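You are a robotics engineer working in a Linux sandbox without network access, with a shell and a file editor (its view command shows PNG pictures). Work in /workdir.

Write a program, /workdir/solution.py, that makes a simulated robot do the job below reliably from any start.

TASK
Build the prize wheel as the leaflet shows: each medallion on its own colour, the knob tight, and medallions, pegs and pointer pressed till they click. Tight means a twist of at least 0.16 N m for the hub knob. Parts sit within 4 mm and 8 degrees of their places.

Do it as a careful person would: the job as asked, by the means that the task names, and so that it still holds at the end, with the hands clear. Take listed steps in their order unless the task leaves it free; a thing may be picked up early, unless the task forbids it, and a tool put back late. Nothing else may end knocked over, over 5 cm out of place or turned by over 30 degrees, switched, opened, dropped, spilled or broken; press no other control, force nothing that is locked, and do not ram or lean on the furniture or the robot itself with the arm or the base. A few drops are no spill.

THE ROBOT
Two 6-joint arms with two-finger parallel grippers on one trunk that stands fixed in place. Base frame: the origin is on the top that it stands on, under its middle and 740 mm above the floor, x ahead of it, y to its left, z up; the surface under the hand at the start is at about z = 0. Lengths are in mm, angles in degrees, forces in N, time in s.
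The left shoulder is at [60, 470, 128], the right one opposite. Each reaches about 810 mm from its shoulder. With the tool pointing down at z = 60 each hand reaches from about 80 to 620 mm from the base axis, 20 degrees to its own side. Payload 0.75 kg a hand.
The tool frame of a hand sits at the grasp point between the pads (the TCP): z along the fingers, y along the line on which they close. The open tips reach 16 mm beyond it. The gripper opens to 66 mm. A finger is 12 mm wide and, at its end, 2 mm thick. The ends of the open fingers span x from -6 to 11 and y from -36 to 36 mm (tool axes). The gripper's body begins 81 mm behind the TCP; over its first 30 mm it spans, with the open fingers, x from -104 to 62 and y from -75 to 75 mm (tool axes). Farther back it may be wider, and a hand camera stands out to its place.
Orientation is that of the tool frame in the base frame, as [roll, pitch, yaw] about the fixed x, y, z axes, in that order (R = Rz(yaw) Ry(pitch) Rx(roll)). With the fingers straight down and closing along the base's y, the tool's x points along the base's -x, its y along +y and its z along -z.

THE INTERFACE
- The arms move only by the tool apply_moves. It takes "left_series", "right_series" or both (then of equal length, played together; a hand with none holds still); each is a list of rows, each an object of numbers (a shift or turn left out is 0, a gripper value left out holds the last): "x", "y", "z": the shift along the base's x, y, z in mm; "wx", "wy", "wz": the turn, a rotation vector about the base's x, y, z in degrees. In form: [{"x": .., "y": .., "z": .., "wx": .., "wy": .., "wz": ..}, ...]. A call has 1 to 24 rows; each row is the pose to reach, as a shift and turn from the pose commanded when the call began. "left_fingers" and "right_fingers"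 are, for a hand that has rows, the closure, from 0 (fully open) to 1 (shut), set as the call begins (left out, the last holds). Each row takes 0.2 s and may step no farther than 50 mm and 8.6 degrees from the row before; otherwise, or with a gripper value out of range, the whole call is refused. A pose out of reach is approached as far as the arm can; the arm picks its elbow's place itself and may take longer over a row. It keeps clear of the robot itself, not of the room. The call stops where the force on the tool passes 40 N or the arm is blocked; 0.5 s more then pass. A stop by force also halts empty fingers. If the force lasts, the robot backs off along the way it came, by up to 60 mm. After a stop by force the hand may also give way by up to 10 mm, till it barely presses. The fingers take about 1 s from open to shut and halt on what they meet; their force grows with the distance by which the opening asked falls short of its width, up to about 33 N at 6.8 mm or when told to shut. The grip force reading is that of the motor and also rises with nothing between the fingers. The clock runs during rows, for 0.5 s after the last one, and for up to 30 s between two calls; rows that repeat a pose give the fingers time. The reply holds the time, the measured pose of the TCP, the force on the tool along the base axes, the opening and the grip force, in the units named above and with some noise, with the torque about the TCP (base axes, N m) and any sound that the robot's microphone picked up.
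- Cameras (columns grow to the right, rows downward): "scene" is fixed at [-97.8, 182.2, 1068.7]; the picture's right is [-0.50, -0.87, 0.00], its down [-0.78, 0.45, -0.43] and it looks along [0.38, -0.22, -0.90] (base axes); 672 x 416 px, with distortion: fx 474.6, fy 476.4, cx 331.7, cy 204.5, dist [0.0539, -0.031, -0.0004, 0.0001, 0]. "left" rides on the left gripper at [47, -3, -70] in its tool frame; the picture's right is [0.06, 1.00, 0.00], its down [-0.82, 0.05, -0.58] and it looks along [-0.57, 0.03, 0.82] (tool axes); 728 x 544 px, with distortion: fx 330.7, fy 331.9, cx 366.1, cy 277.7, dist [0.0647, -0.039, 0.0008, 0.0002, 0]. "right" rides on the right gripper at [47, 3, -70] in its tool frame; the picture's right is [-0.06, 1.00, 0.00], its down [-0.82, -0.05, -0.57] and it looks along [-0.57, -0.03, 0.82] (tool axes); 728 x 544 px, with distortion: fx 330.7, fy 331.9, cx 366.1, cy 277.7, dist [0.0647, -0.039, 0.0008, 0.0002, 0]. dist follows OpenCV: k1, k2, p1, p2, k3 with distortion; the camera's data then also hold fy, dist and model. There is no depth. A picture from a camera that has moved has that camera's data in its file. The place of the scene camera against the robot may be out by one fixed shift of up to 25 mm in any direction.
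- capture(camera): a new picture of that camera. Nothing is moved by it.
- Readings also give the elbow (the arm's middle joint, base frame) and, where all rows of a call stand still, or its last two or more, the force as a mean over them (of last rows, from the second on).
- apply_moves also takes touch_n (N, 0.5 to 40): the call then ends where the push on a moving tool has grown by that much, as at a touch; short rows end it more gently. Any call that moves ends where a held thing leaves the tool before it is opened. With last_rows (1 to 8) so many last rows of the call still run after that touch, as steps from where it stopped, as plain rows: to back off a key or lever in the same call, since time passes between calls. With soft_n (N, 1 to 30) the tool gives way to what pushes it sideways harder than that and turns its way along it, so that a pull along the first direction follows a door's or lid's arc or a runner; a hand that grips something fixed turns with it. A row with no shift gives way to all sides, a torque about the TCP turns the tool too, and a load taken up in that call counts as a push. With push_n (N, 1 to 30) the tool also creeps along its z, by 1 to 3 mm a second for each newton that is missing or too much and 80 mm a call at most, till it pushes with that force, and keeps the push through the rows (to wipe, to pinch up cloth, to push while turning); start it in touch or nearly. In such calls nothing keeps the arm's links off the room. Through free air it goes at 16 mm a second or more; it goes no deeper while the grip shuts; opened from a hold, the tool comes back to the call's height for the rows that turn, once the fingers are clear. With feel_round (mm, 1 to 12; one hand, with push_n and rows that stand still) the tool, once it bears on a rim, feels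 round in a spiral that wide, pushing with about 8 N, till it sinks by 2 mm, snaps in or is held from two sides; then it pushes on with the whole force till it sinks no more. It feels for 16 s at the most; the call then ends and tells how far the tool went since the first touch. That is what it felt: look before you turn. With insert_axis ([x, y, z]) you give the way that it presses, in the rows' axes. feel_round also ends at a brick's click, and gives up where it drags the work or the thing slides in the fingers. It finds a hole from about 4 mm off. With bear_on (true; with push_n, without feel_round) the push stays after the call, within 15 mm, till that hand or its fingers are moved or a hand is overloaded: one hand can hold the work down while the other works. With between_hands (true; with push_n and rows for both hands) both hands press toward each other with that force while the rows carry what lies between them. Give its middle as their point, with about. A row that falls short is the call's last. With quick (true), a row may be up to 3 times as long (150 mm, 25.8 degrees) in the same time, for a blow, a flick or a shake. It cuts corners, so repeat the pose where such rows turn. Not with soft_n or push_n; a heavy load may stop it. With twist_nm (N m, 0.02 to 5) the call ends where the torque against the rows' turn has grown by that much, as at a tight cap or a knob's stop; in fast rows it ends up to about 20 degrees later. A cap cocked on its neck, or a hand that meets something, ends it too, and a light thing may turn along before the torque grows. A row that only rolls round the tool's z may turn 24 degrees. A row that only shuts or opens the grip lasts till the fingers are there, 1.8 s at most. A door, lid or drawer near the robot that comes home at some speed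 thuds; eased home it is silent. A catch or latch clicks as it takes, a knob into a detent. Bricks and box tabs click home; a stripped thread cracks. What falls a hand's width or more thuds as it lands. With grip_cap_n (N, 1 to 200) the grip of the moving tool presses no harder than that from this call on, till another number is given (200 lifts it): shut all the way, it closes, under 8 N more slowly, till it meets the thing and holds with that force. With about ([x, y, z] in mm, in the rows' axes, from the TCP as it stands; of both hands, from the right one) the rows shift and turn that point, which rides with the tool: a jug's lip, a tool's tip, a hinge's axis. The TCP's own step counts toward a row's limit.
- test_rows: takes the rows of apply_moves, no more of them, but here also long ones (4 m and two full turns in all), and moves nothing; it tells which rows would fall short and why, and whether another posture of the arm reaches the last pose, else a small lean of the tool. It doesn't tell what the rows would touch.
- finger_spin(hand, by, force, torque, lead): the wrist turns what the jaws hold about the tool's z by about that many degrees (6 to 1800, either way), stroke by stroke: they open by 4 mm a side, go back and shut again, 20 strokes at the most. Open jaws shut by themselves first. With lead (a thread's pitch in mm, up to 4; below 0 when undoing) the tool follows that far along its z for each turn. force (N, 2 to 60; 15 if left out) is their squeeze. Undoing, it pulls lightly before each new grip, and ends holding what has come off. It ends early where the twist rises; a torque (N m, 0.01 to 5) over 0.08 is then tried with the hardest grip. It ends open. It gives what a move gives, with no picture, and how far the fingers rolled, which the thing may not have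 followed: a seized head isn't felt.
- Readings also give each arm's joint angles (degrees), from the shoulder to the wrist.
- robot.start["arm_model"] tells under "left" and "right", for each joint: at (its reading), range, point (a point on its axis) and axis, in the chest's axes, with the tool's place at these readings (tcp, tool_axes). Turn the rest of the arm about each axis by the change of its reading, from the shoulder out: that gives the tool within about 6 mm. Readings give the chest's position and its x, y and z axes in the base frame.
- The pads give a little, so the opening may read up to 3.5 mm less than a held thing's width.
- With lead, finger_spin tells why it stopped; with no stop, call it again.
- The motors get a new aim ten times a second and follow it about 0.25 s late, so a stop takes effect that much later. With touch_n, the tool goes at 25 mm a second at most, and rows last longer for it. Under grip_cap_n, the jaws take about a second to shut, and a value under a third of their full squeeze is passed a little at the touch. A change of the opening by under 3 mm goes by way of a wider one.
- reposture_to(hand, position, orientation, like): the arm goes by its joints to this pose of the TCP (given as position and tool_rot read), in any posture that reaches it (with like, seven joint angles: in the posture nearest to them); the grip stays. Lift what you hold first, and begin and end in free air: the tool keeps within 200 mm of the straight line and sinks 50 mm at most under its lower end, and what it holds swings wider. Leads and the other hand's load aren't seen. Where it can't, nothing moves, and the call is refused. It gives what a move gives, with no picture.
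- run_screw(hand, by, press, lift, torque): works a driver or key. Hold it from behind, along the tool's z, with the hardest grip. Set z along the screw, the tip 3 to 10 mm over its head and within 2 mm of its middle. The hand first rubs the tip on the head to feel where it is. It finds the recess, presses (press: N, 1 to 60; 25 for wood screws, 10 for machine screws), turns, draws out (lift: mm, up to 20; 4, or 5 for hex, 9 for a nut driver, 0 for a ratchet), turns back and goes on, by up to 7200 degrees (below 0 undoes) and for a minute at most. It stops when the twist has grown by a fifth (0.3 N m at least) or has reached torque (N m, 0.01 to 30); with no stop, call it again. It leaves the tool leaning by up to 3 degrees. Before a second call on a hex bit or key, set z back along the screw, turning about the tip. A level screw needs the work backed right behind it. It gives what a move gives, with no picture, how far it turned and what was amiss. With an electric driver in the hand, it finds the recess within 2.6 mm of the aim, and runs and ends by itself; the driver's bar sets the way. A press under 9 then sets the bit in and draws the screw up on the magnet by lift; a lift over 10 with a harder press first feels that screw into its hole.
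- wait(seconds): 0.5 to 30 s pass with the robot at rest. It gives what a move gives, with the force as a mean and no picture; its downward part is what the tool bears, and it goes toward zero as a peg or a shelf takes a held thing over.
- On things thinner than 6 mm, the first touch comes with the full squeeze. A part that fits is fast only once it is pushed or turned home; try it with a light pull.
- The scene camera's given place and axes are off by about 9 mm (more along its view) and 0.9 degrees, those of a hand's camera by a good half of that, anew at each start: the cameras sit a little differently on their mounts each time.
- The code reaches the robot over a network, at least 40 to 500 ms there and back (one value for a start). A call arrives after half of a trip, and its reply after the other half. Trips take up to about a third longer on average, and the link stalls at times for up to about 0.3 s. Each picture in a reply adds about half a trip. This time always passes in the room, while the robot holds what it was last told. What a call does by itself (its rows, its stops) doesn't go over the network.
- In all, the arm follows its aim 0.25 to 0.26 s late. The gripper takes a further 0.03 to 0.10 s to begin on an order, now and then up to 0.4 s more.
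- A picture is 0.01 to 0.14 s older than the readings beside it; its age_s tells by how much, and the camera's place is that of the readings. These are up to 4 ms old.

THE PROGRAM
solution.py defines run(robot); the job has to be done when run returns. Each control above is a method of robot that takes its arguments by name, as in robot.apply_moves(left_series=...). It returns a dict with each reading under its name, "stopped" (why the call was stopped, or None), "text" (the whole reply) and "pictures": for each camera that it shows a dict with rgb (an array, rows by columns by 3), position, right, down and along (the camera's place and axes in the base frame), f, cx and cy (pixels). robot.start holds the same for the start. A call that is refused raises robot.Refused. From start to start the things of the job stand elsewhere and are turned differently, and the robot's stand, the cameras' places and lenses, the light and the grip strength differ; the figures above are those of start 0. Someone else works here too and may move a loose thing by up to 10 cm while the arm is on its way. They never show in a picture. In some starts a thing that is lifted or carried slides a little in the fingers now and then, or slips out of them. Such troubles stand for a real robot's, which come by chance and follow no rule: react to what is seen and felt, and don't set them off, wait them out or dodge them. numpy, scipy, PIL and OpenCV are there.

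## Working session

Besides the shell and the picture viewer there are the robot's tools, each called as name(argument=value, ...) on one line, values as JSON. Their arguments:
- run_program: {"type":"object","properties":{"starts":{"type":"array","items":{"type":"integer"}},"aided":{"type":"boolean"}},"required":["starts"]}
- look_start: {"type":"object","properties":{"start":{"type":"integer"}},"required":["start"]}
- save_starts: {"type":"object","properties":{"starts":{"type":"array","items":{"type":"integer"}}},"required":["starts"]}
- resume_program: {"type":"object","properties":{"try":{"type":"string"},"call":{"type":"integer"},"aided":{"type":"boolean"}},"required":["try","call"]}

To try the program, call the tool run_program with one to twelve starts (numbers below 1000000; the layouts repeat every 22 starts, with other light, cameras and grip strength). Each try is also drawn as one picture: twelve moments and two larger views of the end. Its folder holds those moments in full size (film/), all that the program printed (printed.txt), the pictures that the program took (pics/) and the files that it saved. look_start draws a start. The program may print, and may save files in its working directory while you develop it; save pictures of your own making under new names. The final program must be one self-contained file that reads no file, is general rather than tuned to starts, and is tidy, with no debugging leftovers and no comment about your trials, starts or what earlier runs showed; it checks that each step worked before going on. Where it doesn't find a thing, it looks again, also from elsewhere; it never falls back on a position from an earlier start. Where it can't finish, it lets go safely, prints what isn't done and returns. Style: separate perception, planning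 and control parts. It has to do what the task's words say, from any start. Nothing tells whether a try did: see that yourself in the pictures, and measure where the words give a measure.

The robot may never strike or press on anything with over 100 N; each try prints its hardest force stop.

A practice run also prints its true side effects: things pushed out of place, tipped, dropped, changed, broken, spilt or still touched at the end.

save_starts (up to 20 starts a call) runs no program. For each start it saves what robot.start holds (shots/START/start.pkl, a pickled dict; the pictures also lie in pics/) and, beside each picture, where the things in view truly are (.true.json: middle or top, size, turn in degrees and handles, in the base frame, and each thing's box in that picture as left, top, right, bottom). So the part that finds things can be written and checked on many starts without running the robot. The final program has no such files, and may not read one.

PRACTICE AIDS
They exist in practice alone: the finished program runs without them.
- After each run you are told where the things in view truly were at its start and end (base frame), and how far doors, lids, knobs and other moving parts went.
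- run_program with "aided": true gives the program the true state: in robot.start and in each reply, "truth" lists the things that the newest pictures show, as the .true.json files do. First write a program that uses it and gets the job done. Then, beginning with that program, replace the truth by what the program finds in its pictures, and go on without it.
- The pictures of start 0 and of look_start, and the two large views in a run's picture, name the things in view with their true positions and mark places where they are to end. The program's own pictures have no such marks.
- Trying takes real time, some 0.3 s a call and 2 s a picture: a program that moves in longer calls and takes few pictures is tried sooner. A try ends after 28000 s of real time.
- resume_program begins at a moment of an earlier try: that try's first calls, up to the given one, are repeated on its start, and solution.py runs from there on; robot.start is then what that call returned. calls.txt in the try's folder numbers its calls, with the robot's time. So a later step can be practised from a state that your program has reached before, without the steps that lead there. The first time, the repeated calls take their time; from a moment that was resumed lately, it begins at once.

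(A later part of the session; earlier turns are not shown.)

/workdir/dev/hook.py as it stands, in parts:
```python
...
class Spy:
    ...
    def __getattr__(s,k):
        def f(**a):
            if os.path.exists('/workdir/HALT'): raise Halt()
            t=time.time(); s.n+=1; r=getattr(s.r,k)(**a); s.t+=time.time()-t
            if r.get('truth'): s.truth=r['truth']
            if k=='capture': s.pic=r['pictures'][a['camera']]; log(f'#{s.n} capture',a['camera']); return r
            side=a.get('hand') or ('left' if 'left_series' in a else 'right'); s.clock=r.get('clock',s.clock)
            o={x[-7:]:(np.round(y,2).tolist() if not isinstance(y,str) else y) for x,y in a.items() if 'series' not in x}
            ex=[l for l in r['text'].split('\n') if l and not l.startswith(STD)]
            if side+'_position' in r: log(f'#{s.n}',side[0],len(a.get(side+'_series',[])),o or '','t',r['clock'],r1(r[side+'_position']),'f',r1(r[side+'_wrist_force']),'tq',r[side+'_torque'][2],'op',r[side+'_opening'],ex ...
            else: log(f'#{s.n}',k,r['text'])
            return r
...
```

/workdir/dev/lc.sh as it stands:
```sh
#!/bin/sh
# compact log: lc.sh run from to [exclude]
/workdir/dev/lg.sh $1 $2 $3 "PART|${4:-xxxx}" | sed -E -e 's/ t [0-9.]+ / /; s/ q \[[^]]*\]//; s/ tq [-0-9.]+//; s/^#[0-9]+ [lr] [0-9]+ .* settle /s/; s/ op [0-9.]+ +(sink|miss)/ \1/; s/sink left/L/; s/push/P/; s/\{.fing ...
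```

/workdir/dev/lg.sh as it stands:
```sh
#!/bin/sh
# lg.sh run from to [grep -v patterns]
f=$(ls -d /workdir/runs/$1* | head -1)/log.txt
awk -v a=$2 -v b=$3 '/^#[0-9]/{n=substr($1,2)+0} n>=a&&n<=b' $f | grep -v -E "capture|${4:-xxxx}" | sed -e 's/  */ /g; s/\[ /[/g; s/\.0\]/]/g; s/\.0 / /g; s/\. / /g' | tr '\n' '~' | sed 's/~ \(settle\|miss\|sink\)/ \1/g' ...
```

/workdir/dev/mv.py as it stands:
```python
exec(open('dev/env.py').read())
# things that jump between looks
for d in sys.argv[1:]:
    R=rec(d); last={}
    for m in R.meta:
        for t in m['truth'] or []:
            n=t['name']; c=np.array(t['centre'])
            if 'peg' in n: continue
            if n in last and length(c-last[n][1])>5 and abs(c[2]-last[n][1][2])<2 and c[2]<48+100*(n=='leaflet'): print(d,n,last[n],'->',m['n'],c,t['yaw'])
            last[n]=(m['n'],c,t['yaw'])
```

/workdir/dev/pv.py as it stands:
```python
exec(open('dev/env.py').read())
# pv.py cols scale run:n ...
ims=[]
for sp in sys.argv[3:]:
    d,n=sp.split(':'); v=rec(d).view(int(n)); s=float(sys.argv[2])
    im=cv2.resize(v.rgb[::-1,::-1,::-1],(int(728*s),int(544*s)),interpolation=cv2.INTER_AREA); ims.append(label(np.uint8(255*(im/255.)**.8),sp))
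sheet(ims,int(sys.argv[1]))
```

run_program(starts=[0,21,2,1,6,10], aided=true)

```text
start 0: the program ran to its end; ended at 1135 s after 531 calls; force stops 0; side effects: none; picture: runs/035_start0/film.png
truly, at the start (base frame, mm): wheel base middle [358.0, 40.0, 45.0], turned -90.0 degrees; nylon bearing middle [386.0, -299.0, 10.0], turned 112.0 degrees; prize wheel middle [373.0, 316.0, 20.0], turned -60.0 degrees; long spacer middle [495.0, 57.0, 29.0], turned -103.0 degrees; red medallion middle [165.0, -375.0, 11.0], turned -103.0 degrees; yellow medallion middle [366.0, -188.0, 15.0], turned -4.0 degrees; green medallion middle [407.0, -472.0, 11.0], turned 142.0 degrees; blue medallion middle [275.0, -468.0, 11.0], turned 102.0 degrees; white medallion middle [347.0, -471.0, 11.0], turned -126.0 degrees; hub knob middle [156.0, -165.0, 9.0], turned -68.0 degrees; black medallion middle [190.0, -267.0, 11.0], turned 89.0 degrees; brass peg middle [500.0, 141.0, 15.0], turned -75.0 degrees; brass peg middle [189.0, -424.0, 15.0], turned -10.0 degrees; brass peg middle [152.0, -117.0, 15.0], turned 141.0 degrees; brass peg middle [448.0, -316.0, 19.0], turned 136.0 degrees; brass peg middle [516.0, -355.0, 15.0], turned -59.0 degrees
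truly, at the end (base frame, mm): wheel base middle [285.0, 41.0, 45.0], turned -93.0 degrees; prize wheel middle [286.0, 60.0, 50.0], turned -92.0 degrees; long spacer middle [495.0, 57.0, 29.0], turned -103.0 degrees; red medallion middle [165.0, -375.0, 11.0], turned -103.0 degrees; yellow medallion middle [366.0, -188.0, 15.0], turned -4.0 degrees; green medallion middle [407.0, -472.0, 11.0], turned 142.0 degrees; blue medallion middle [275.0, -468.0, 11.0], turned 102.0 degrees; white medallion middle [347.0, -471.0, 11.0], turned -126.0 degrees; hub knob middle [286.0, 61.0, 76.0], turned -36.0 degrees; black medallion middle [190.0, -267.0, 11.0], turned 89.0 degrees; brass peg middle [500.0, 141.0, 15.0], turned -75.0 degrees; brass peg middle [189.0, -424.0, 15.0], turned -10.0 degrees; brass peg middle [152.0, -117.0, 15.0], turned 141.0 degrees; brass peg middle [448.0, -316.0, 19.0], turned 136.0 degrees; brass peg middle [516.0, -355.0, 15.0], turned -59.0 degrees; brass peg middle [332.0, -425.0, 15.0], turned 98.0 degrees
setback: something was moved during the calibration
   at 130
setback: stopped in row 10 (right hand): the held thing left the tool; the commanded pose is now the measured one
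   at 406
setback: the knob is not where it was seen
   at 441
setback: no hand can take the knob to its seat
   at 531
setback: no hand can take the knob to its seat
   at 531
setback: no hand can take the knob to its seat
   at 531
setback: no hand can take the knob to its seat
   at 531
setback: no hand can take the knob to its seat
   at 531
HALTED
calls 531 real 1096 robot 958 cpu 136 mem 312

start 21: the program ran to its end; ended at 1254 s after 544 calls; force stops 0; side effects: none; picture: runs/035_start21/film.png
truly, at the start (base frame, mm): wheel base middle [213.0, 81.0, 45.0], turned -89.0 degrees; nylon bearing middle [-25.0, -268.0, 6.0], turned -136.0 degrees; prize wheel middle [240.0, 354.0, 20.0], turned -74.0 degrees; long spacer middle [365.0, -35.0, 29.0], turned 92.0 degrees; red medallion middle [221.0, -230.0, 15.0], turned -99.0 degrees; yellow medallion middle [200.0, -278.0, 15.0], turned 141.0 degrees; green medallion middle [175.0, -204.0, 15.0], turned -112.0 degrees; blue medallion middle [59.0, -237.0, 11.0], turned 6.0 degrees; white medallion middle [359.0, -93.0, 11.0], turned -11.0 degrees; hub knob middle [371.0, -212.0, 9.0], turned -77.0 degrees; black medallion middle [182.0, -405.0, 11.0], turned 94.0 degrees; brass peg middle [183.0, -152.0, 19.0], turned 106.0 degrees; brass peg middle [357.0, -283.0, 15.0], turned 137.0 degrees; brass peg middle [107.0, -79.0, 19.0], turned 3.0 degrees; brass peg middle [172.0, -127.0, 19.0], turned -2.0 degrees; brass peg middle [36.0, -352.0, 15.0], turned 39.0 degrees
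truly, at the end (base frame, mm): wheel base middle [212.0, 82.0, 45.0], turned -89.0 degrees; prize wheel middle [212.0, 103.0, 50.0], turned 76.0 degrees; long spacer middle [365.0, -35.0, 29.0], turned 92.0 degrees; red medallion middle [225.0, 156.0, 53.0], turned 133.0 degrees; yellow medallion middle [172.0, 141.0, 53.0], turned 0.0 degrees; green medallion middle [160.0, 87.0, 54.0], turned 139.0 degrees; blue medallion middle [199.0, 49.0, 53.0], turned 8.0 degrees; white medallion middle [252.0, 65.0, 54.0], turned -174.0 degrees; hub knob middle [212.0, 102.0, 76.0], turned 19.0 degrees; black medallion middle [182.0, -405.0, 11.0], turned 94.0 degrees; brass peg middle [183.0, -152.0, 19.0], turned 106.0 degrees; brass peg middle [357.0, -283.0, 15.0], turned 137.0 degrees; brass peg middle [107.0, -79.0, 19.0], turned 3.0 degrees; brass peg middle [172.0, -127.0, 19.0], turned -2.0 degrees; brass peg middle [36.0, -352.0, 15.0], turned 39.0 degrees; brass peg middle [353.0, -153.0, 15.0], turned 57.0 degrees
knob twisted with 0.30 N m
setback: the red medallion is not where it was seen
   at 351
setback: the wheel is not where it was
   at 477
setback: the right arm was held up
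   at 514
setback: the right arm was held up
   at 521
setback: the right arm was held up
   at 528
setback: the right arm was held up
   at 531
setback: the right arm was held up
   at 537
setback: the right arm was held up
   at 544
HALTED
calls 544 real 1241 robot 1156 cpu 83 mem 325

start 2: the program ran to its end; ended at 1703 s after 763 calls; force stops 0; side effects: none; picture: runs/035_start2/film.png
truly, at the start (base frame, mm): wheel base middle [266.0, -21.0, 45.0], turned -90.0 degrees; nylon bearing middle [344.0, -530.0, 6.0], turned -73.0 degrees; prize wheel middle [261.0, 300.0, 20.0], turned -95.0 degrees; long spacer middle [116.0, -252.0, 29.0], turned -9.0 degrees; red medallion middle [233.0, -313.0, 15.0], turned 5.0 degrees; yellow medallion middle [67.0, -190.0, 11.0], turned -25.0 degrees; green medallion middle [417.0, -236.0, 11.0], turned 171.0 degrees; blue medallion middle [414.0, -50.0, 11.0], turned -163.0 degrees; white medallion middle [306.0, -305.0, 15.0], turned -5.0 degrees; hub knob middle [412.0, -183.0, 9.0], turned -72.0 degrees; black medallion middle [343.0, -223.0, 15.0], turned 38.0 degrees; brass peg middle [125.0, -125.0, 15.0], turned 129.0 degrees; brass peg middle [408.0, -302.0, 15.0], turned 82.0 degrees; brass peg middle [309.0, -346.0, 19.0], turned -171.0 degrees; brass peg middle [232.0, -376.0, 19.0], turned 102.0 degrees; brass peg middle [204.0, -233.0, 19.0], turned -141.0 degrees
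truly, at the end (base frame, mm): wheel base middle [266.0, -21.0, 45.0], turned -90.0 degrees; prize wheel middle [267.0, -1.0, 50.0], turned -93.0 degrees; long spacer middle [266.0, -124.0, 51.0], turned -24.0 degrees; red medallion middle [264.0, -56.0, 53.0], turned 49.0 degrees; yellow medallion middle [313.0, -31.0, 53.0], turned -14.0 degrees; green medallion middle [316.0, 24.0, 53.0], turned -163.0 degrees; blue medallion middle [270.0, 54.0, 53.0], turned 146.0 degrees; white medallion middle [221.0, 29.0, 53.0], turned 51.0 degrees; hub knob middle [266.0, -1.0, 76.0], turned 14.0 degrees; black medallion middle [218.0, -26.0, 53.0], turned 61.0 degrees; brass peg middle [185.0, 3.0, 58.0], turned 157.0 degrees; brass peg middle [222.0, -69.0, 58.0], turned 159.0 degrees; brass peg middle [349.0, -5.0, 58.0], turned -115.0 degrees; brass peg middle [230.0, 72.0, 58.0], turned -176.0 degrees; brass peg middle [312.0, 68.0, 58.0], turned -116.0 degrees; brass peg middle [304.0, -74.0, 58.0], turned 73.0 degrees
setback: stopped in row 24 (right hand): the held thing left the tool; the commanded pose is now the measured one
   at 214
setback: the knob lies otherwise than it seemed to
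   at 246
setback: the knob lies otherwise than it seemed to
   at 252
setback: the knob lies otherwise than it seemed to
   at 257
setback: the knob is not where it was seen
   at 282
knob twisted with 0.28 N m
setback: the blue medallion is not where it was seen
   at 399
setback: the wheel did not follow the fingers
   at 713
DONE
calls 763 real 2068 robot 1900 cpu 162 mem 311

start 1: the program ran to its end; ended at 1356 s after 685 calls; force stops 5, the hardest at 40 N; side effects: wheel red is still touched; picture: runs/035_start1/film.png
truly, at the start (base frame, mm): wheel base middle [308.0, 90.0, 45.0], turned -90.0 degrees; nylon bearing middle [103.0, -151.0, 6.0], turned -12.0 degrees; prize wheel middle [309.0, 386.0, 20.0], turned -88.0 degrees; long spacer middle [324.0, -435.0, 29.0], turned -50.0 degrees; red medallion middle [380.0, -335.0, 15.0], turned 51.0 degrees; yellow medallion middle [245.0, -124.0, 15.0], turned -147.0 degrees; green medallion middle [474.0, -148.0, 11.0], turned -18.0 degrees; blue medallion middle [330.0, -295.0, 15.0], turned 13.0 degrees; white medallion middle [464.0, 2.0, 11.0], turned 39.0 degrees; hub knob middle [467.0, -315.0, 9.0], turned -123.0 degrees; black medallion middle [457.0, -256.0, 11.0], turned -13.0 degrees; brass peg middle [240.0, -222.0, 19.0], turned 144.0 degrees; brass peg middle [454.0, -41.0, 15.0], turned 8.0 degrees; brass peg middle [135.0, -32.0, 15.0], turned 103.0 degrees; brass peg middle [255.0, -319.0, 10.0], turned 104.0 degrees; brass peg middle [215.0, -307.0, 10.0], turned -123.0 degrees
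truly, at the end (base frame, mm): wheel base middle [309.0, 90.0, 45.0], turned -90.0 degrees; prize wheel middle [309.0, 110.0, 50.0], turned 149.0 degrees; long spacer middle [324.0, -435.0, 29.0], turned -50.0 degrees; red medallion middle [237.0, 518.0, 244.0], turned 61.0 degrees; yellow medallion middle [261.0, 84.0, 53.0], turned 151.0 degrees; green medallion middle [479.0, -401.0, 11.0], turned -108.0 degrees; blue medallion middle [330.0, -295.0, 15.0], turned 13.0 degrees; white medallion middle [357.0, 137.0, 53.0], turned -40.0 degrees; hub knob middle [309.0, 110.0, 76.0], turned -43.0 degrees; black medallion middle [457.0, -256.0, 11.0], turned -13.0 degrees; brass peg middle [240.0, -222.0, 19.0], turned 144.0 degrees; brass peg middle [454.0, -41.0, 15.0], turned 8.0 degrees; brass peg middle [135.0, -32.0, 15.0], turned 103.0 degrees; brass peg middle [255.0, -319.0, 10.0], turned 104.0 degrees; brass peg middle [215.0, -307.0, 10.0], turned -123.0 degrees; brass peg middle [173.0, -115.0, 6.0], turned -95.0 degrees
knob twisted with 0.41 N m
setback: stopped in row 3 (right hand): the force on the tool passed its limit at 40 N (the readings are from after the stop); the commanded pose is now the measured one
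   at 382
setback: stopped in row 4 (right hand): the force on the tool passed its limit at 40 N (the readings are from after the stop); the commanded pose is now the measured one
   at 406
setback: the wheel did not follow the fingers
   at 431
setback: stopped in row 4 (right hand): the force on the tool passed its limit at 40 N (the readings are from after the stop); the commanded pose is now the measured one
   at 462
setback: stopped in row 3 (right hand): the force on the tool passed its limit at 40 N (the readings are from after the stop); the commanded pose is now the measured one
   at 501
setback: stopped in row 4 (right hand): the force on the tool passed its limit at 40 N (the readings are from after the stop); the commanded pose is now the measured one
   at 544
setback: the red medallion does not go in
   at 657
setback: the seat of the red medallion is not where it was
   at 685
HALTED
calls 685 real 1639 robot 1541 cpu 93 mem 316

start 6: the program ran to its end; ended at 914 s after 435 calls; force stops 0; side effects: none; picture: runs/035_start6/film.png
truly, at the start (base frame, mm): wheel base middle [368.0, 43.0, 45.0], turned -87.0 degrees; nylon bearing middle [363.0, -352.0, 10.0], turned -90.0 degrees; prize wheel middle [353.0, 342.0, 20.0], turned -99.0 degrees; long spacer middle [397.0, -228.0, 33.0], turned -127.0 degrees; red medallion middle [432.0, -463.0, 11.0], turned -12.0 degrees; yellow medallion middle [430.0, -179.0, 15.0], turned 14.0 degrees; green medallion middle [497.0, -196.0, 11.0], turned 29.0 degrees; blue medallion middle [516.0, -374.0, 11.0], turned 68.0 degrees; white medallion middle [142.0, -230.0, 11.0], turned -21.0 degrees; hub knob middle [237.0, -467.0, 9.0], turned -124.0 degrees; black medallion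 middle [140.0, -140.0, 11.0], turned -151.0 degrees; brass peg middle [280.0, -303.0, 19.0], turned -9.0 degrees; brass peg middle [273.0, -354.0, 19.0], turned -84.0 degrees; brass peg middle [272.0, -266.0, 10.0], turned -89.0 degrees; brass peg middle [431.0, -282.0, 19.0], turned 73.0 degrees; brass peg middle [521.0, -259.0, 15.0], turned 156.0 degrees
truly, at the end (base frame, mm): wheel base middle [368.0, 43.0, 45.0], turned -87.0 degrees; prize wheel middle [366.0, 64.0, 50.0], turned -132.0 degrees; long spacer middle [397.0, -228.0, 33.0], turned -127.0 degrees; red medallion middle [432.0, -463.0, 11.0], turned -12.0 degrees; green medallion middle [497.0, -196.0, 11.0], turned 29.0 degrees; blue medallion middle [516.0, -374.0, 11.0], turned 68.0 degrees; white medallion middle [142.0, -230.0, 11.0], turned -21.0 degrees; hub knob middle [230.0, -77.0, 9.0], turned -152.0 degrees; black medallion middle [140.0, -140.0, 11.0], turned -151.0 degrees; brass peg middle [280.0, -303.0, 19.0], turned -9.0 degrees; brass peg middle [273.0, -354.0, 19.0], turned -84.0 degrees; brass peg middle [272.0, -266.0, 10.0], turned -89.0 degrees; brass peg middle [431.0, -282.0, 19.0], turned 73.0 degrees; brass peg middle [521.0, -259.0, 15.0], turned 156.0 degrees; brass peg middle [223.0, -137.0, 6.0], turned -90.0 degrees; red pointer middle [435.0, -342.0, 14.0], turned 57.0 degrees
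setback: stopped in row 9 (left hand): the held thing left the tool; the commanded pose is now the measured one
   at 226
setback: the knob lies otherwise than it seemed to
   at 259
setback: the knob is not where it was seen
   at 314
setback: the knob lies otherwise than it seemed to
   at 342
setback: the left arm does not reach
   at 396
setback: the knob is not in the hand
   at 419
setback: stopped in row 2 (left hand): the held thing left the tool; the commanded pose is now the measured one
   at 420
setback: the knob is not in the hand
   at 435
HALTED
calls 435 real 895 robot 761 cpu 129 mem 306

start 10: the program ran to its end; ended at 2233 s after 1216 calls; force stops 3, the hardest at 52 N; side effects: none; picture: runs/035_start10/film.png
truly, at the start (base frame, mm): wheel base middle [358.0, 40.0, 45.0], turned -90.0 degrees; nylon bearing middle [533.0, -263.0, 6.0], turned 130.0 degrees; prize wheel middle [376.0, 340.0, 20.0], turned -59.0 degrees; long spacer middle [341.0, -301.0, 33.0], turned -177.0 degrees; red medallion middle [191.0, -375.0, 11.0], turned 89.0 degrees; yellow medallion middle [198.0, -217.0, 11.0], turned 89.0 degrees; green medallion middle [358.0, -473.0, 11.0], turned 57.0 degrees; blue medallion middle [385.0, -231.0, 15.0], turned 75.0 degrees; white medallion middle [207.0, -83.0, 11.0], turned -76.0 degrees; hub knob middle [327.0, -386.0, 13.0], turned 164.0 degrees; black medallion middle [502.0, -120.0, 11.0], turned -93.0 degrees; brass peg middle [222.0, -291.0, 6.0], turned 90.0 degrees; brass peg middle [504.0, -15.0, 15.0], turned -125.0 degrees; brass peg middle [303.0, -284.0, 19.0], turned 100.0 degrees; brass peg middle [504.0, -405.0, 15.0], turned 84.0 degrees; brass peg middle [226.0, -452.0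, 15.0], turned 49.0 degrees
truly, at the end (base frame, mm): wheel base middle [284.0, 321.0, 45.0], turned -90.0 degrees; prize wheel middle [263.0, 306.0, 74.0], turned -50.0 degrees; long spacer middle [259.0, 87.0, 21.0], turned 13.0 degrees; red medallion middle [191.0, -375.0, 11.0], turned 89.0 degrees; yellow medallion middle [198.0, -217.0, 11.0], turned 89.0 degrees; green medallion middle [358.0, -473.0, 11.0], turned 57.0 degrees; blue medallion middle [276.0, 113.0, 20.0], turned 82.0 degrees; hub knob middle [246.0, -76.0, 34.0], turned -118.0 degrees; black medallion middle [502.0, -120.0, 11.0], turned -93.0 degrees; brass peg middle [222.0, -291.0, 6.0], turned 90.0 degrees; brass peg middle [504.0, -15.0, 15.0], turned -125.0 degrees; brass peg middle [249.0, 57.0, 20.0], turned -171.0 degrees; brass peg middle [504.0, -405.0, 15.0], turned 84.0 degrees; brass peg middle [226.0, -452.0, 15.0], turned 49.0 degrees; brass peg middle [259.0, 132.0, 14.0], turned -178.0 degrees; red pointer middle [317.0, 155.0, 16.0], turned -72.0 degrees
setback: something was moved during the calibration
   at 126
setback: stopped in row 15 (right hand): the arm was blocked (hand on something outside); the commanded pose is now the measured one
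   at 338
setback: the knob is not where it was seen
   at 367
setback: stopped in row 11 (left hand): the force on the tool passed its limit at 44 N (the readings are from after the stop); the commanded pose is now the measured one
   at 587
setback: stopped in row 7 (left hand): the force on the tool passed its limit at 52 N (the readings are from after the stop); the commanded pose is now the measured one
   at 771
setback: stopped in row 20 (left hand): the force on the tool passed its limit at 41 N (the readings are from after the stop); the commanded pose is now the measured one
   at 1012
setback: the knob is not where it was seen
   at 1110
setback: stopped in row 13 (left hand): the held thing left the tool; the commanded pose is now the measured one
   at 1216
HALTED
calls 1216 real 2228 robot 1992 cpu 237 mem 317
```

```bash
cd /workdir; dev/lc.sh 035_start2 203 215 sight; echo; dev/lg.sh 035_start0 392 408 'sight|settle' | cut -c1-150; echo; dev/lc.sh 035_start6 214 228 sight; python3 dev/mv.py 035_start0 035_start21 035_start2 035_start1 035_start6
```

```text
s[-0 -0.1 -0.9]
 CLOSER 0.53 [1 1.5 1.1 0.6 0.3 1.2] ERR [1.5 -7.4 1.8] tilt 1/0 s[0.3 -1 1.2] s[-0 -1.4 -1.8] s[-1.2 -1.2 -0.3] s[0.2 -0.2 0.1]
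 CLOSER 0.57 [0.2 0.4 0.3 0.1 0.4 -0.3] ERR [1.8 -7.1 2] tilt 1/0 L 3.3 P -3.7
#210 r 4 [410.4 -184 20.3] f [-4 -4.8 1.6] L -0.7 P -1.0
#211 r 1 F1.0} [409.5 -184.6 19.5] f [-3.7 -3.7 2.8] op 30.4 
#212 r 2 [409.5 -184.6 19.5] f [-3.6 -3.3 3] op 30.4 
#213 r 4 go
#214 r 24 [320.6 -60.2 116.9] f [3 5.1 2.3] op 0 ['stopped in row 24 (right hand): the held thing left the tool; the commanded pose is now the measured one']
SETBACK #214 stopped in row 24 (right hand): the held thing left the tool; the commanded pose is now the measured one
#215 r 1 [321.3 -60.4 116.8] f [3.9 4.6 2.5] op 0 

#392 r 8 t 830.2 [281.1 50.3 85.1] f [-2 -4.2 0] tq 0 op 48.4 
#393 r 1 {'fingers': 1.0} t 831.7 [281 51.3 83.8] f [5.1 12.5 3.7] tq 0.05 op 31.2 
#394 r 2 t 833 [281 51.3 83.8] f [5.6 11.5 2.7] tq 0.03 op 31.2 
#395 r 18 {'wist_nm': 0.2} t 839 [280.4 48.7 83.4] f [1.3 1.2 2.8] tq 0.18 op 31.4 
#396 r 18 {'wist_nm': 0.2} t 843.5 [278.1 50.3 82.9] f [1.9 4.4 2.6] tq 0.18 op 31.2 
#397 r 16 {'wist_nm': 0.2} t 847.6 [279.5 51.8 82.5] f [7.2 18.1 4.9] tq 0.14 op 31.2 
#398 r 1 t 848.6 [279.5 51.7 82.5] f [-0.3 -3.4 -0.6] tq 0.05 op 31.2 
#399 r 4 {'fingers': 0.27} t 850.5 [280.5 52.5 82.5] f [4.6 12 1.9] tq 0.05 op 48.2 
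#400 r 16 t 854.5 [280.2 52.9 83.2] f [1.6 3.7 0.6] tq -0.14 op 48.2 
#401 r 8 t 857 [281.1 50.7 83.5] f [-6.9 -13.7 -2.7] tq -0.03 op 48.2 
#402 r 1 {'fingers': 1.0} t 858.3 [281 51.5 83.5] f [-7.3 -18.4 -1] tq 0.09 op 30.7 
#403 r 2 t 859.5 [281 51.5 83.5] f [-7.2 -18.7 -0.1] tq 0.09 op 30.7 
#404 r 18 {'wist_nm': 0.2} t 864 [282.1 49.3 83.1] f [-7.8 -16.1 -1.3] tq -0.28 op 30.7 ['stopped in row 12 (right hand): the torque grew by the amoun
#405 r 12 t 867.2 [284 46.7 83] f [1.5 0.9 2.4] tq 0.33 op 29.7 
#406 r 18 {'wist_nm': 0.2} t 870.3 [288.2 41 83.3] f [-6.4 -14.9 -3.5] tq -0.13 op 0 ['stopped in row 10 (right hand): the held thing left the tool; t
SETBACK #406 stopped in row 10 (right hand): the held thing left the tool; the commanded pose is now the measured one
#407 r 1 t 871.4 [288.3 41.1 83.4] f [-5.7 -12.5 -2.4] tq -0.1 op 0 
#408 r 4 {'fingers': 0.18} t 873.6 [288.1 41.6 83.8] f [-6.2 -13.1 -2.4] tq 0.02 op 54 

#214 l 24 go s[-1.5 -0.7 8.8]
 EXAM 0.79 0.73 [-1.5 -0.6 -1.2 -0.3 0.8 -59.3] ERR [0.1 1.2 1.8] tilt 0/0
#217 l 6 go s[1.3 -0.6 2.9] s[-0.2 2.3 -3.5] s[0.5 -0.9 1.6]
 CLOSER 0.68 [-0.2 -0.2 -0.2 0.8 1.1 -2.2] ERR [-0 0.8 1.6] tilt 1/0 L 5.3 P -3.7
#222 l 4 [230 -74.4 19.9] f [-2.8 8.2 0.6] L -0.1 P 0.3
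#223 l 1 F1.0} [230.1 -74.9 19.8] f [-1.2 0.1 3.3] op 30.7 
#224 l 2 [230.1 -74.9 19.8] f [0.1 1 3.8] op 30.7 
#225 l 4 go
#226 l 18 [294.4 -22 93.4] f [-6.5 14.5 -1.7] op 0 ['stopped in row 9 (left hand): the held thing left the tool; the commanded pose is now the measured one']
SETBACK #226 stopped in row 9 (left hand): the held thing left the tool; the commanded pose is now the measured one
#227 l 1 [293.4 -22.9 93.2] f [-6.8 14 -1.7] op 0 
#228 l 4 F0.18} [293.4 -23.2 93.2] f [-2.3 4.2 -0.8] op 53.5 
035_start0 wheel base (9, array([358.,  40.,  45.]), -90.0) -> 12 [282.  26.  45.] -93.0
035_start0 wheel base (339, array([282.,  26.,  45.]), -93.0) -> 412 [285.  41.  45.] -93.0
035_start21 red medallion (249, array([ 221., -230.,   15.]), -99.0) -> 334 [ 274. -282.   15.] -110.0
035_start2 blue medallion (371, array([414., -50.,  11.]), -163.0) -> 374 [404.  10.  11.] -162.0
```

```bash
cd /workdir && python3 dev/mv.py 035_start10 | head -5; grep -E "^(LEG|CHECK|SETB)|PART" runs/035_start10/log.txt | head -34 | cut -c1-130 | sed 's/  PART//' | tr '\n' ';'; echo;  dev/lc.sh 035_start10 300 339 'sight' | tail -22
```

```text
035_start10 wheel base (9, array([358.,  40.,  45.]), -90.0) -> 12 [309.  71.  45.] -95.0
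035_start10 wheel base (333, array([309.,  71.,  45.]), -95.0) -> 344 [284. 322.  45.] -90.0
SETBACK #126 something was moved during the calibration;CHECKPOINT 259 bearing real 435 cpu 58; wheel 1.00 [376.5 334.8 20.0] up 1.0 ; red medallion 0.95 [185.8 -378.1 10.5] up 1.0 ; blue medallion 0.95 [379.3 -234.4 14.5] up 1.0 ; green medallion 0.94 [348.6 -476.9 10.5] up 1.0 ; peg 0.93 [500.6 -20.9 15.0] up 1.0 ; black medallion 0.92 [497.8 -125.1 10.5] up 1.0 ; yellow medallion 0.92 [192.6 -219.6 10.5] up 1.0 ; peg 0.91 [495.3 -410.4 15.0] up 1.0 ; bearing 0.89 [526.1 -268.9 6.0] up 1.0 ; peg 0.85 [217.8 -454.4 15.0] up 1.0 ; peg 0.84 [259.3 -225.1 19.0] up 1.0 ; knob 0.80 [320.8 -390.6 13.0] up 1.0 ; pointer 0.79 [434.1 -233.1 13.5] up 1.0 ; white medallion 0.72 [203.1 -84.9 10.5] up 1.0 ; peg 0.69 [296.6 -287.9 19.0] up 1.0 ; spacer 0.68 [334.1 -305.1 33.0] up 1.0 ; peg 0.60 [216.6 -294.6 6.0] up 0.0 ; red medallion 0.38 [429.8 -208.6 17.0] up 0.0 spare;LEG #259 bearing [526.1 -268.9 6.0] up 1.0 cost 0.1 ('right', 20, 0) op 66 66 seat [309.0 88.3 22.0] turn 0;CHECKPOINT 287 wheel real 491 cpu 61;LEG #287 wheel [376.5 334.8 20.0] up 1.0 cost 0.0 ('left', 0, 0) op 56 56 seat [308.6 87.9 34.0] turn 0;CHECKPOINT 323 knob real 560 cpu 66;LEG #323 knob [320.8 -390.6 13.0] up 1.0 cost 1.5 ('right', 0, 0) op 54 54 stage 1.0 [125.0 -45.0 0.0] turn 0;SETBACK #338 stopped in row 15 (right hand): the arm was blocked (hand on something outside); the commanded pose is now the measur;LEG #362 knob [251.8 -69.9 20.2] up 0.0 cost 3.0 ('left', -40, 0) op 54 54 stage 1.0 [230.0 75.0 4.0] turn 0;SETBACK #367 the knob is not where it was seen;SETBACK #587 stopped in row 11 (left hand): the force on the tool passed its limit at 44 N (the readings are from after the stop);;SETBACK #771 stopped in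 row 7 (left hand): the force on the tool passed its limit at 52 N (the readings are from after the stop); ;SETBACK #1012 stopped in row 20 (left hand): the force on the tool passed its limit at 41 N (the readings are from after the stop);LEG #1106 knob [233.8 -69.0 20.2] up 0.0 cost 7.4 ('right', -40, 0) op 39 54 stage 1.0 [125.0 -45.0 0.0] turn 0;SETBACK #1110 the knob is not where it was seen;LEG #1203 knob [336.8 322.5 51.0] up 1.0 cost 3.0 ('left', 0, 0) op 54 54 seat [284.9 338.1 67.0] turn 0;
#317 l 4 go
#318 l 4 [315.3 90.2 58.3] f [-2.7 3.5 6] L 2.6 P 2.3
#319 l 4 [315.4 90.2 58.2] f [-4.4 5.9 5.5] L 2.5 P 3.7
#320 l 2 [315.1 90.2 58.4] f [-5.4 7.2 -4.2] op 33.6 
#321 l 4 F0.15} [315.3 89.8 58.6] f [-1.2 -0.9 -0.6] op 55.5 
#322 l 4 go
 CONFIRM 0.42 [-0.3 -0.5 0.9 -0.1 -0.2 -0.1] ERR [-2.2 -5.1 -0.7] tilt 0/0
CHECKPOINT 323 knob real 560 cpu 66
LEG #323 knob [320.8 -390.6 13] up 1 cost 1.5 ('right', 0, 0) op 54 54 stage 1 [125 -45 0] turn 0
#324 l 16 go
#325 r 7 go s[1.5 -0 -3.3]
 EXAM 0.82 0.80 [-0.5 1 0.7 0 0.2 -0.5] ERR [-6.6 -3.6 0.7] tilt 0/0
#328 r 4 go s[-1.1 0.4 -0.9] s[-0.1 -0.5 -1.5]
 CLOSER 0.75 [0.3 0.5 0.6 0 0.7 -1.3] ERR [-6.2 -3.2 1.3] tilt 0/0 s[0.2 -0.4 -1.5]
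 CLOSER 0.75 [-0.3 -0.1 0.1 -0 0.2 -0.3] ERR [-6.4 -3.2 1.3] tilt 1/0 L 1.9 P -6.7
#334 r 4 [327.4 -383.7 24.5] f [0.6 -0.4 2.7] L 0.8 P 1.5
#335 r 1 F1.0} [325.3 -384.9 23.2] f [-0.2 -0.8 4.9] op 33.6 
#336 r 2 [325.4 -384.9 23.2] f [0 -0.5 4] op 33.6 
#337 r 4 go
#338 r 16 [229.7 -90.2 98.9] f [8 11.2 -0.4] op 17.7 ['stops so far: 1', 'stopped in row 15 (right hand): the arm was blocked (hand on something outside); the commanded pose is now the measured one']
SETBACK #338 stopped in row 15 (right hand): the arm was blocked (hand on something outside); the commanded pose is now the measured one
#339 r 1 [230.2 -90.7 99.2] f [7.1 12.2 1.1] op 17.1 ['stops so far: 1']
```

```bash
cd /workdir && dev/lg.sh 035_start10 337 345 | cut -c1-170; ls runs/035_start10/film; python3 dev/pv.py 3 .6 035_start10:333 035_start10:259 035_start10:344
```

```text
#337 r 4 t 632.6 [323.2 -383.8 64.8] f [0.4 1.8 -9.6] tq -0.03 op 34.2  miss [-1.9 0.5 -3.2] q [17 -6 130 0 58 17.]
#338 r 16 t 636.4 [229.7 -90.2 98.9] f [8 11.2 -0.4] tq -0.49 op 17.7 ['stops so far: 1', 'stopped in row 15 (right hand): the arm was blocked (hand on something outside)
SETBACK #338 stopped in row 15 (right hand): the arm was blocked (hand on something outside); the commanded pose is now the measured one
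#339 r 1 t 637.2 [230.2 -90.7 99.2] f [7.1 12.2 1.1] tq -0.45 op 17.1 ['stops so far: 1']
#340 r 4 {'fingers': 0.18} t 639.1 [224.4 -87.9 102.9] f [5.1 9.4 0.1] tq -0.11 op 54 ['stops so far: 1']
#341 r 1 t 640 [220.5 -86.5 105.3] f [3.9 7.8 -1.4] tq -0.04 op 54 ['stops so far: 1']
#342 r 1 t 640.9 [215 -86.7 118.8] f [2 3.3 -3.4] tq -0.05 op 54 ['stops so far: 1'] miss [-5.4 -0.2 7.6] q [68 15 93 -2 76 12.]
#343 r 16 t 644.8 [253.9 -516.4 265.8] f [5.3 -1.1 5.5] tq -0.09 op 54 ['stops so far: 1'] miss [-6.2 2 5.8] q [-15 -30 112 0 98 -0.]
 sight Plate doubt 3.5 m 30 sh 0.14 [-4.7 1.7 -0.3 0 -0 2.5]
 sight Plate doubt 75.3 m 103 sh 0.50 [-22.5 235.1 -0 0 -0 5.4]
 sight Plate doubt 3.5 m 3 sh 0.01 [3.5 0 0.3 -0 -0 1.4]
 sight Plate doubt 75.3 m 78 sh 0.38 [-83.6 240.6 1 0 -0 8.4]
 sight Wheel doubt 3.5 m 177 sh 0.39 [1.3 17.1 1.3 -0 0 -1.5]
 sight Wheel doubt 171.2 m 180 sh 0.39 [1.6 18 -0.2 -0 -0 -1.4]
 sight Plate doubt 3.5 m 33 sh 0.16 [-2.2 5.2 0.4 -0 0 1]
 sight Plate doubt 75.3 m 131 sh 0.64 [11.4 215.2 0.2 -0 -0 -18.2]
 sight Leaflet doubt 3.5 m 106 sh 0.63 [-0.4 -0.5 0.3 0 0 0.1]
 sight Leaflet doubt 75.3 m 106 sh 0.63 [-0.9 -0.7 1.1 0 0.1 0.1]
#345 r 13 {'fingers': 0.0} t 649.7 [323.1 -206.9 164.8] f [-5.9 -7.4 -3] tq -0.1 op 66 ['stops so far: 1'] miss [-9.6 -0.4 7.9] q [46 3 101 -5 74 -19.]
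00_0s.png
01_46s.png
02_126s.png
03_205s.png
04_371s.png
05_555s.png
06_768s.png
07_951s.png
08_1302s.png
09_1604s.png
10_2080s.png
11_2233s.png
```

View /workdir/out/a.png

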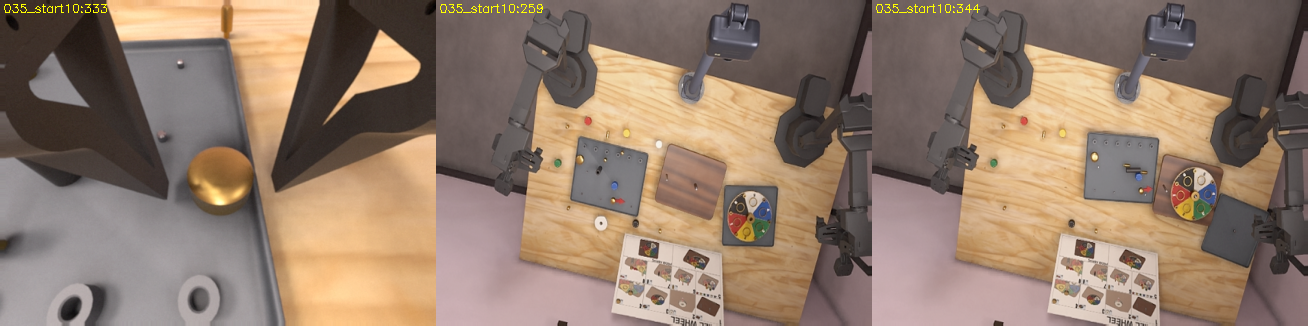

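```bash
cd /workdir && grep -E "^(LEG|SETB)" runs/035_start1/log.txt | sed -n '4,40p' | cut -c1-135 | sed 's/medallion//; s/\.0//g'; dev/lg.sh 035_start1 374 385 | cut -c1-150; echo;  dev/lg.sh 035_start1 418 431 sight | cut -c1-150
```

```text
LEG #216 knob [126 45.4 10.8] up 1 cost 0.2 ('left', 0, 0) op 54 54 seat [313.2 109.7 67] turn 0
LEG #300 yellow  [249.9 -124.7 14.5] up 1 cost 0.1 ('left', 20, 0) op 48 48 seat [327.7 57.3 41.8] turn 0
LEG #324 white  [469.9 2.1 10.5] up 1 cost 0.1 ('left', 20, 0) op 48 48 seat [299.6 163 41.8] turn 0
LEG #351 green  [479.1 -149.9 10.5] up 1 cost 0.4 ('right', 30, 0) op 48 48 seat [367.5 94.9 41.8] turn 0
SETBACK #382 stopped in row 3 (right hand): the force on the tool passed its limit at 40 N (the readings are from after the stop); the 
LEG #384 green  [481.9 -148.7 10.4] up 1 cost 0.5 ('right', 30, 0) op 48 48 seat [367.3 93.3 41.8] turn 0
SETBACK #406 stopped in row 4 (right hand): the force on the tool passed its limit at 40 N (the readings are from after the stop); the 
LEG #408 green  [481.9 -148.7 10.4] up 1 cost 1.5 ('right', 30, 0) op 48 48 stage 1 [485 -405 0] turn 0
LEG #420 green  [485.8 -404.7 10.4] up 1 cost 0.7 ('right', 20, 0) op 48 48 seat [292.3 58.6 41.8] turn -105
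SETBACK #431 the wheel did not follow the fingers
LEG #431 red  [384.6 -336.7 14.5] up 1 cost 0.6 ('right', 20, 0) op 48 48 seat [292.2 58.6 41.8] turn 0
SETBACK #462 stopped in row 4 (right hand): the force on the tool passed its limit at 40 N (the readings are from after the stop); the 
LEG #464 red  [385.9 -337.8 14.1] up 1 cost 1.4 ('right', 20, 0) op 48 48 stage 1 [470 -345 0] turn 0
LEG #474 red  [471.3 -345.3 11.8] up 1 cost 0.6 ('right', 20, 0) op 48 48 seat [292.6 57.4 41.8] turn 0
SETBACK #501 stopped in row 3 (right hand): the force on the tool passed its limit at 40 N (the readings are from after the stop); the 
LEG #503 red  [472.3 -345.9 10.5] up 1 cost 2.2 ('right', 20, 0) op 48 48 stage 1 [470 -345 0] turn 0
LEG #513 red  [471.3 -346 10.7] up 1 cost 0.6 ('right', 10, 0) op 48 48 seat [292 58.6 41.8] turn 0
SETBACK #544 stopped in row 4 (right hand): the force on the tool passed its limit at 40 N (the readings are from after the stop); the 
LEG #546 red  [471.3 -346.9 10.3] up 1 cost 3.1 ('right', 10, 0) op 48 48 stage 1 [125 45 0] turn 0
LEG #555 red  [125.2 45.4 8.7] up 1 cost 1.1 ('left', 30, 0) op 48 48 seat [292.5 58.1 41.8] turn 0
SETBACK #657 the red  does not go in
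LEG #659 red  [125.1 47 8.8] up 1 cost 2.3 ('left', 30, 0) op 48 48 stage 1 [110 15 0] turn 0
LEG #670 red  [110.2 14.7 10.3] up 1 cost 1.3 ('left', 30, 0) op 48 48 seat [293 59.4 41.8] turn 0
SETBACK #685 the seat of the red  is not where it was
#374 r 4 t 787 [367.3 90 68.6] f [-2.1 -4.4 17.8] tq 0.27 op 25.4  sink left 5.9 push 8.8
#375 r 4 t 788.9 [367.4 90.6 68.6] f [-1 -2.8 20.6] tq 0.08 op 25.4  sink left 5.9 push 10.4
#376 r 4 t 790.4 [368 91.7 68.6] f [-9.5 -13 20.5] tq 0.1 op 25.4  sink left 5.9 push 10.8
#377 r 4 t 792 [368.2 92.2 68.5] f [-7 -12.4 22.8] tq 0.15 op 25.4  sink left 5.8 push 13.6 sink left 5.8 push 13.5
#378 r 4 t 793.6 [368.4 92.7 68.6] f [-10.9 -16.9 25.3] tq 0.15 op 25.4  sink left 5.9 push 13.8
#379 r 4 t 795.3 [368.6 93.2 68.5] f [-0.9 -3.7 30] tq 0.24 op 25.4  sink left 5.8 push 16.3
#380 r 4 t 796.9 [368.7 93.5 68.4] f [-11.6 -19.3 29.5] tq 0.21 op 25.4  sink left 5.7 push 18.5
#381 r 4 t 798.5 [368.7 94.2 68.4] f [-6.3 -10.3 33.5] tq 0.19 op 25.4  sink left 5.7 push 20.7
#382 r 4 t 799.8 [368.7 95.2 69.1] f [0.7 1.6 2.1] tq 0.09 op 25.4 ['stops so far: 1, the hardest at 40 N', 'stopped in row 3 (right hand): the force 
SETBACK #382 stopped in row 3 (right hand): the force on the tool passed its limit at 40 N (the readings are from after the stop); the commanded pose 
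#383 r 1 t 800.8 [368.9 95.8 69.3] f [10.8 14 3.4] tq 0.02 op 25.4 ['stops so far: 1, the hardest at 40 N']
#384 r 5 t 802.6 [367.8 93.9 122.4] f [-11.5 -15.5 -3.4] tq 0.04 op 25.4 ['stops so far: 1, the hardest at 40 N'] miss [-0.5 -1.8 -4.4] q [54 56 24 24
LEG #384 green medallion [481.9 -148.7 10.4] up 1 cost 0.5 ('right', 30, 0) op 48 48 seat [367.3 93.3 41.8] turn 0
#385 r 2 t 804.1 [366.7 81.9 113.1] f [13.2 18.4 1.1] tq -0.04 op 25.4 ['stops so far: 1, the hardest at 40 N'] miss [-0.5 -1.2 -4.1] q [54 50 37 24 7

#418 r 1 t 863.8 [474.1 -406.8 20.5] f [-1.1 0 2.2] tq 0.04 op 25.4 ['stops so far: 2, the hardest at 40 N']
#419 r 4 {'fingers': 0.27} t 865.6 [474 -407 20.6] f [-1.1 -0.7 0.3] tq 0.07 op 47.6 ['stops so far: 2, the hardest at 40 N']
#420 r 4 t 867.2 [473.8 -406.6 63.6] f [-0.1 -0.4 -5.7] tq -0.03 op 47.6 ['stops so far: 2, the hardest at 40 N'] miss [-0.3 -0.8 -1.4] q [21 13 109 -
LEG #420 green medallion [485.8 -404.7 10.4] up 1 cost 0.7 ('right', 20, 0) op 48 48 seat [292.3 58.6 41.8] turn -105
#421 r 10 t 870.4 [248.3 -513.3 256] f [4.5 0.1 4.1] tq -0.12 op 47.6 ['stops so far: 2, the hardest at 40 N'] miss [-0.4 -0.4 -2.4] q [-15 -30 112 0 
#422 l 13 {'fingers': 0.36} t 873.8 [289.2 161.9 115] f [-5.7 7.6 -1.6] tq 0.15 op 42.1 ['stops so far: 2, the hardest at 40 N'] miss [-1.6 -0.3 -1.3]
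#423 l 8 t 876.2 [289.2 161.9 115.2] f [-0.5 -0.8 -0.7] tq 0.08 op 42.1 ['stops so far: 2, the hardest at 40 N'] settle [-1.6 -0.3 -1.1]
#425 l 5 t 878.6 [286.1 160.1 73.7] f [1.9 -0.9 2.8] tq -0.05 op 42.1 ['stops so far: 2, the hardest at 40 N'] miss [1.1 0.1 0.3] q [-54 12 105 -0 63 
#426 l 8 t 881 [285.4 159.9 71.6] f [-1.1 2.4 -0.5] tq -0.01 op 42.1 ['stops so far: 2, the hardest at 40 N'] settle [0.5 -0.2 0.2]
#427 l 23 {'fingers': 0.53} t 886.4 [361.3 119.2 71.5] f [-8.3 9.9 -0.8] tq 0.1 op 31.2 ['stops so far: 2, the hardest at 40 N'] miss [-0.1 1.5 -0.1] 
#428 l 1 t 887.4 [361.6 118.8 71.5] f [-0.2 -0.4 -1.4] tq 0.01 op 31.2 ['stops so far: 2, the hardest at 40 N']
#429 l 4 {'fingers': 0.36} t 889.2 [361.7 118.4 71.4] f [2 -3.5 -1.7] tq 0.03 op 42.1 ['stops so far: 2, the hardest at 40 N']
#430 l 4 t 890.8 [361.5 119.1 115.8] f [-1.2 1.1 -5.1] tq 0 op 42.1 ['stops so far: 2, the hardest at 40 N'] miss [-0.2 0.7 -0.4] q [-49 24 78 -0 78 1
SETBACK #431 the wheel did not follow the fingers
LEG #431 red medallion [384.6 -336.7 14.5] up 1 cost 0.6 ('right', 20, 0) op 48 48 seat [292.2 58.6 41.8] turn 0
```

```bash
cd /workdir && sed -i "s/if l and not l.startswith(STD)\]/if l and not l.startswith(STD+('stops so',))]; ex=[l[:70] for l in ex]/" dev/hook.py && sed -i "s/| tr '\\\\n' '~' | sed 's\/~ /| sed \"s\/\\\\['stops so far[^']*'\\\\]\/\/\" &/" dev/lg.sh; dev/lc.sh 035_start1 316 323 | cut -c1-200;  dev/lc.sh 035_start1 344 350 | cut -c1-200; dev/lc.sh 035_start1 364 374 | cut -c1-250; dev/lg.sh 035_start1 424 424; dev/lg.sh 035_start1 431 431; dev/lc.sh 035_start1 444 456 | cut -c1-250; grep -n "capture" runs/035_start1/log.txt | awk -F'#' '{print $2+0}' | awk '$1>360&&$1<700' | tr '\n' ' '
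```

```text
 HOLD 0.74 [-0.4 0.1 -0.6 -0.1 1] 0.74 [-0.3 0.1 -0.8 -0 1] ERR [4.8 0.8 -1.2] tilt 1/0 sight Wheel doubt 1.4 m 61 sh 0.44 [0.2 -0 0 -0 -0 0.1] LINE way [0.1 -1.2 -0.1] target [328.2 56.7 41.1] sh 0.4
 HOLD 0.75 [-0.3 0.1 -0.6 -0.1 1.2] 0.75 [-0.3 0.3 -0.8 0 1.1] ERR [5.2 0.6 -1.1] tilt 0/2 sight Wheel doubt 1.2 m 52 sh 0.39 [0 -0.2 -0.2 -0.1 -0 -0] LINE way [0.5 -0.9 0.7] target [328.2 56.6 41.1] 
#320 l 4 [323.1 63.6 68.4] f [-2.5 4.7 1.5] L 8.1 P -1.4
#321 l 4 [323.5 63.3 66.1] f [-2.7 3.2 5.8] op 25 ['heard: snap'] L 5.8 P 1.9
#322 l 1 [323.5 63.2 66.1] f [-2 2 -0.8] op 25 
#323 l 4 F0.27} [323.2 63.5 66.2] f [-2.3 2.7 -0.2] op 48 
s[-0.1 0.5 -1.2]
 HOLD 0.63 [-1 -0 -0.3 -0.1 0.3] 0.64 [-1 0 -0.3 -0.1 0.5] ERR [5.1 0.6 -0.1] tilt 0/1 sight Wheel doubt 1.1 m 102 sh 0.47 [-0.2 -0 -0.2 -0 -0 -0.1] LINE way [0.4 -0.7 0.9] target [300.6 162.9 41.2] s
#346 l 4 [295.8 169.2 71.5] f [-1.1 1 3] L 11.7 P 0.6
#347 l 4 [295 169.6 67.2] f [-2.4 1.7 4] L 7.3 P 0.3
#348 l 4 [295.6 169.7 65.8] f [-4.4 7 6.9] op 25.4 ['heard: snap'] L 5.9 P 2.8
#349 l 1 [295.7 169.5 65.9] f [-0.6 -1.6 1.8] op 25.4 
#350 l 4 F0.27} [296.1 169.9 66] f [0.3 0.1 -0.7] op 48.4 
 HOLD 0.80 [-0.7 -0 -0.7 0 -0.8] 0.81 [-0.6 0 -1 0.1 -0.8] ERR [4.9 -0.2 0.6] tilt 1/1 sight Wheel doubt 7 m 129 sh 0.58 [-0.2 -1.6 1.3 0 -0.3 -0] LINE way [-0.2 1.9 -34.7] target [367.3 93.3 43.4] sh 0.58
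#365 r 4 go s[0 -1.4 0.7] s[1 0.7 1.7] s[0.5 -0.3 0.6]
 HOLD 0.80 [-0.4 0 -0.8 0 -0] 0.80 [-0.2 0.1 -1.4 0 -0.3] ERR [5.2 -0.6 0.4] tilt 0/1 sight Wheel doubt 1.1 m 89 sh 0.49 [0 -0 0 0 0 0] LINE way [-0.5 0.6 -0.5] target [367.3 93.2 43.4] sh 0.49 L 20.5 P -5.5
#370 r 4 [366.2 87.8 69.5] f [-2.3 -3.9 4.8] L 6.9 P -1.3
#371 r 4 [366.6 88.6 69] f [2.8 2.7 9.6] L 6.4 P 2.6
#372 r 4 [366.8 89.1 68.8] f [-1.1 -2 11.3] L 6.2 P 5.3
#373 r 4 [367.1 89.6 68.7] f [-5.7 -9.8 13.6] L 6 P 6.4
#374 r 4 [367.3 90 68.6] f [-2.1 -4.4 17.8] L 5.9 P 8.8
 sight Wheel doubt 7 m 139 sh 0.59 [0 0.6 -0.5 -0 0.1 7.3]
 sight Wheel doubt 7 m 132 sh 0.54 [-0.9 -0.3 -0.5 0 0.1 8.1]
SETBACK #431 the wheel did not follow the fingers
LEG #431 red medallion [384.6 -336.7 14.5] up 1 cost 0.6 ('right', 20, 0) op 48 48 seat [292.2 58.6 41.8] turn 0
s[0.8 0.2 3]
 HOLD 0.79 [-0.1 0 -0.1 -0 0.3] 0.79 [-0 0 -0.1 -0 0.5] ERR [5.6 -1 -0] tilt 0/0 sight Wheel doubt 7 m 106 sh 0.50 [0.4 -1.2 0.7 0.1 0 -0] LINE way [-0.6 -0.7 -37.1] target [292.6 57.4 42.4] sh 0.50
#446 r 4 go s[-0.7 0.1 -0.6] s[-0.2 0.5 0.3]
 HOLD 0.79 [0.2 -0.1 -0.5 0.1 0.5] 0.79 [0.3 -0.1 -0.8 0 0.5] ERR [5.4 -1.5 -0.5] tilt 0/1 sight Wheel doubt 1.1 m 73 sh 0.41 [0 0.1 -0 0 -0 -0] LINE way [0.5 -0.2 -0.7] target [292.6 57.5 42.3] sh 0.41 L 20.6 P -3.7
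#450 r 4 [289.9 51.3 66.3] f [-2 -5.8 2] L 9.2 P 0.1
#451 r 4 [289.7 51.5 62.5] f [-2 -5.1 3.9] L 5.3 P 0.5
#452 r 4 [290 52 61.9] f [-4.7 -12.8 6.7] L 4.7 P 1.5
#453 r 4 [290 52.1 61.8] f [-3.3 -6.3 10.4] L 4.6 P 3.3
#454 r 4 [290.1 52.5 61.8] f [-0.7 -0.1 14.3] L 4.7 P 4.6
#455 r 4 [290.1 52.5 61.6] f [-4.3 -10.9 16] L 4.5 P 6.7
#456 r 4 [290.1 52.7 61.5] f [-6.3 -13.7 17.9] L 4.4 P 8.6
364 369 387 392 412 424 431 436 439 445 449 467 477 480 486 489 506 516 519 525 531 549 560 563 570 574 592 596 613 618 635 640 657 663 673 676 683 685 
```

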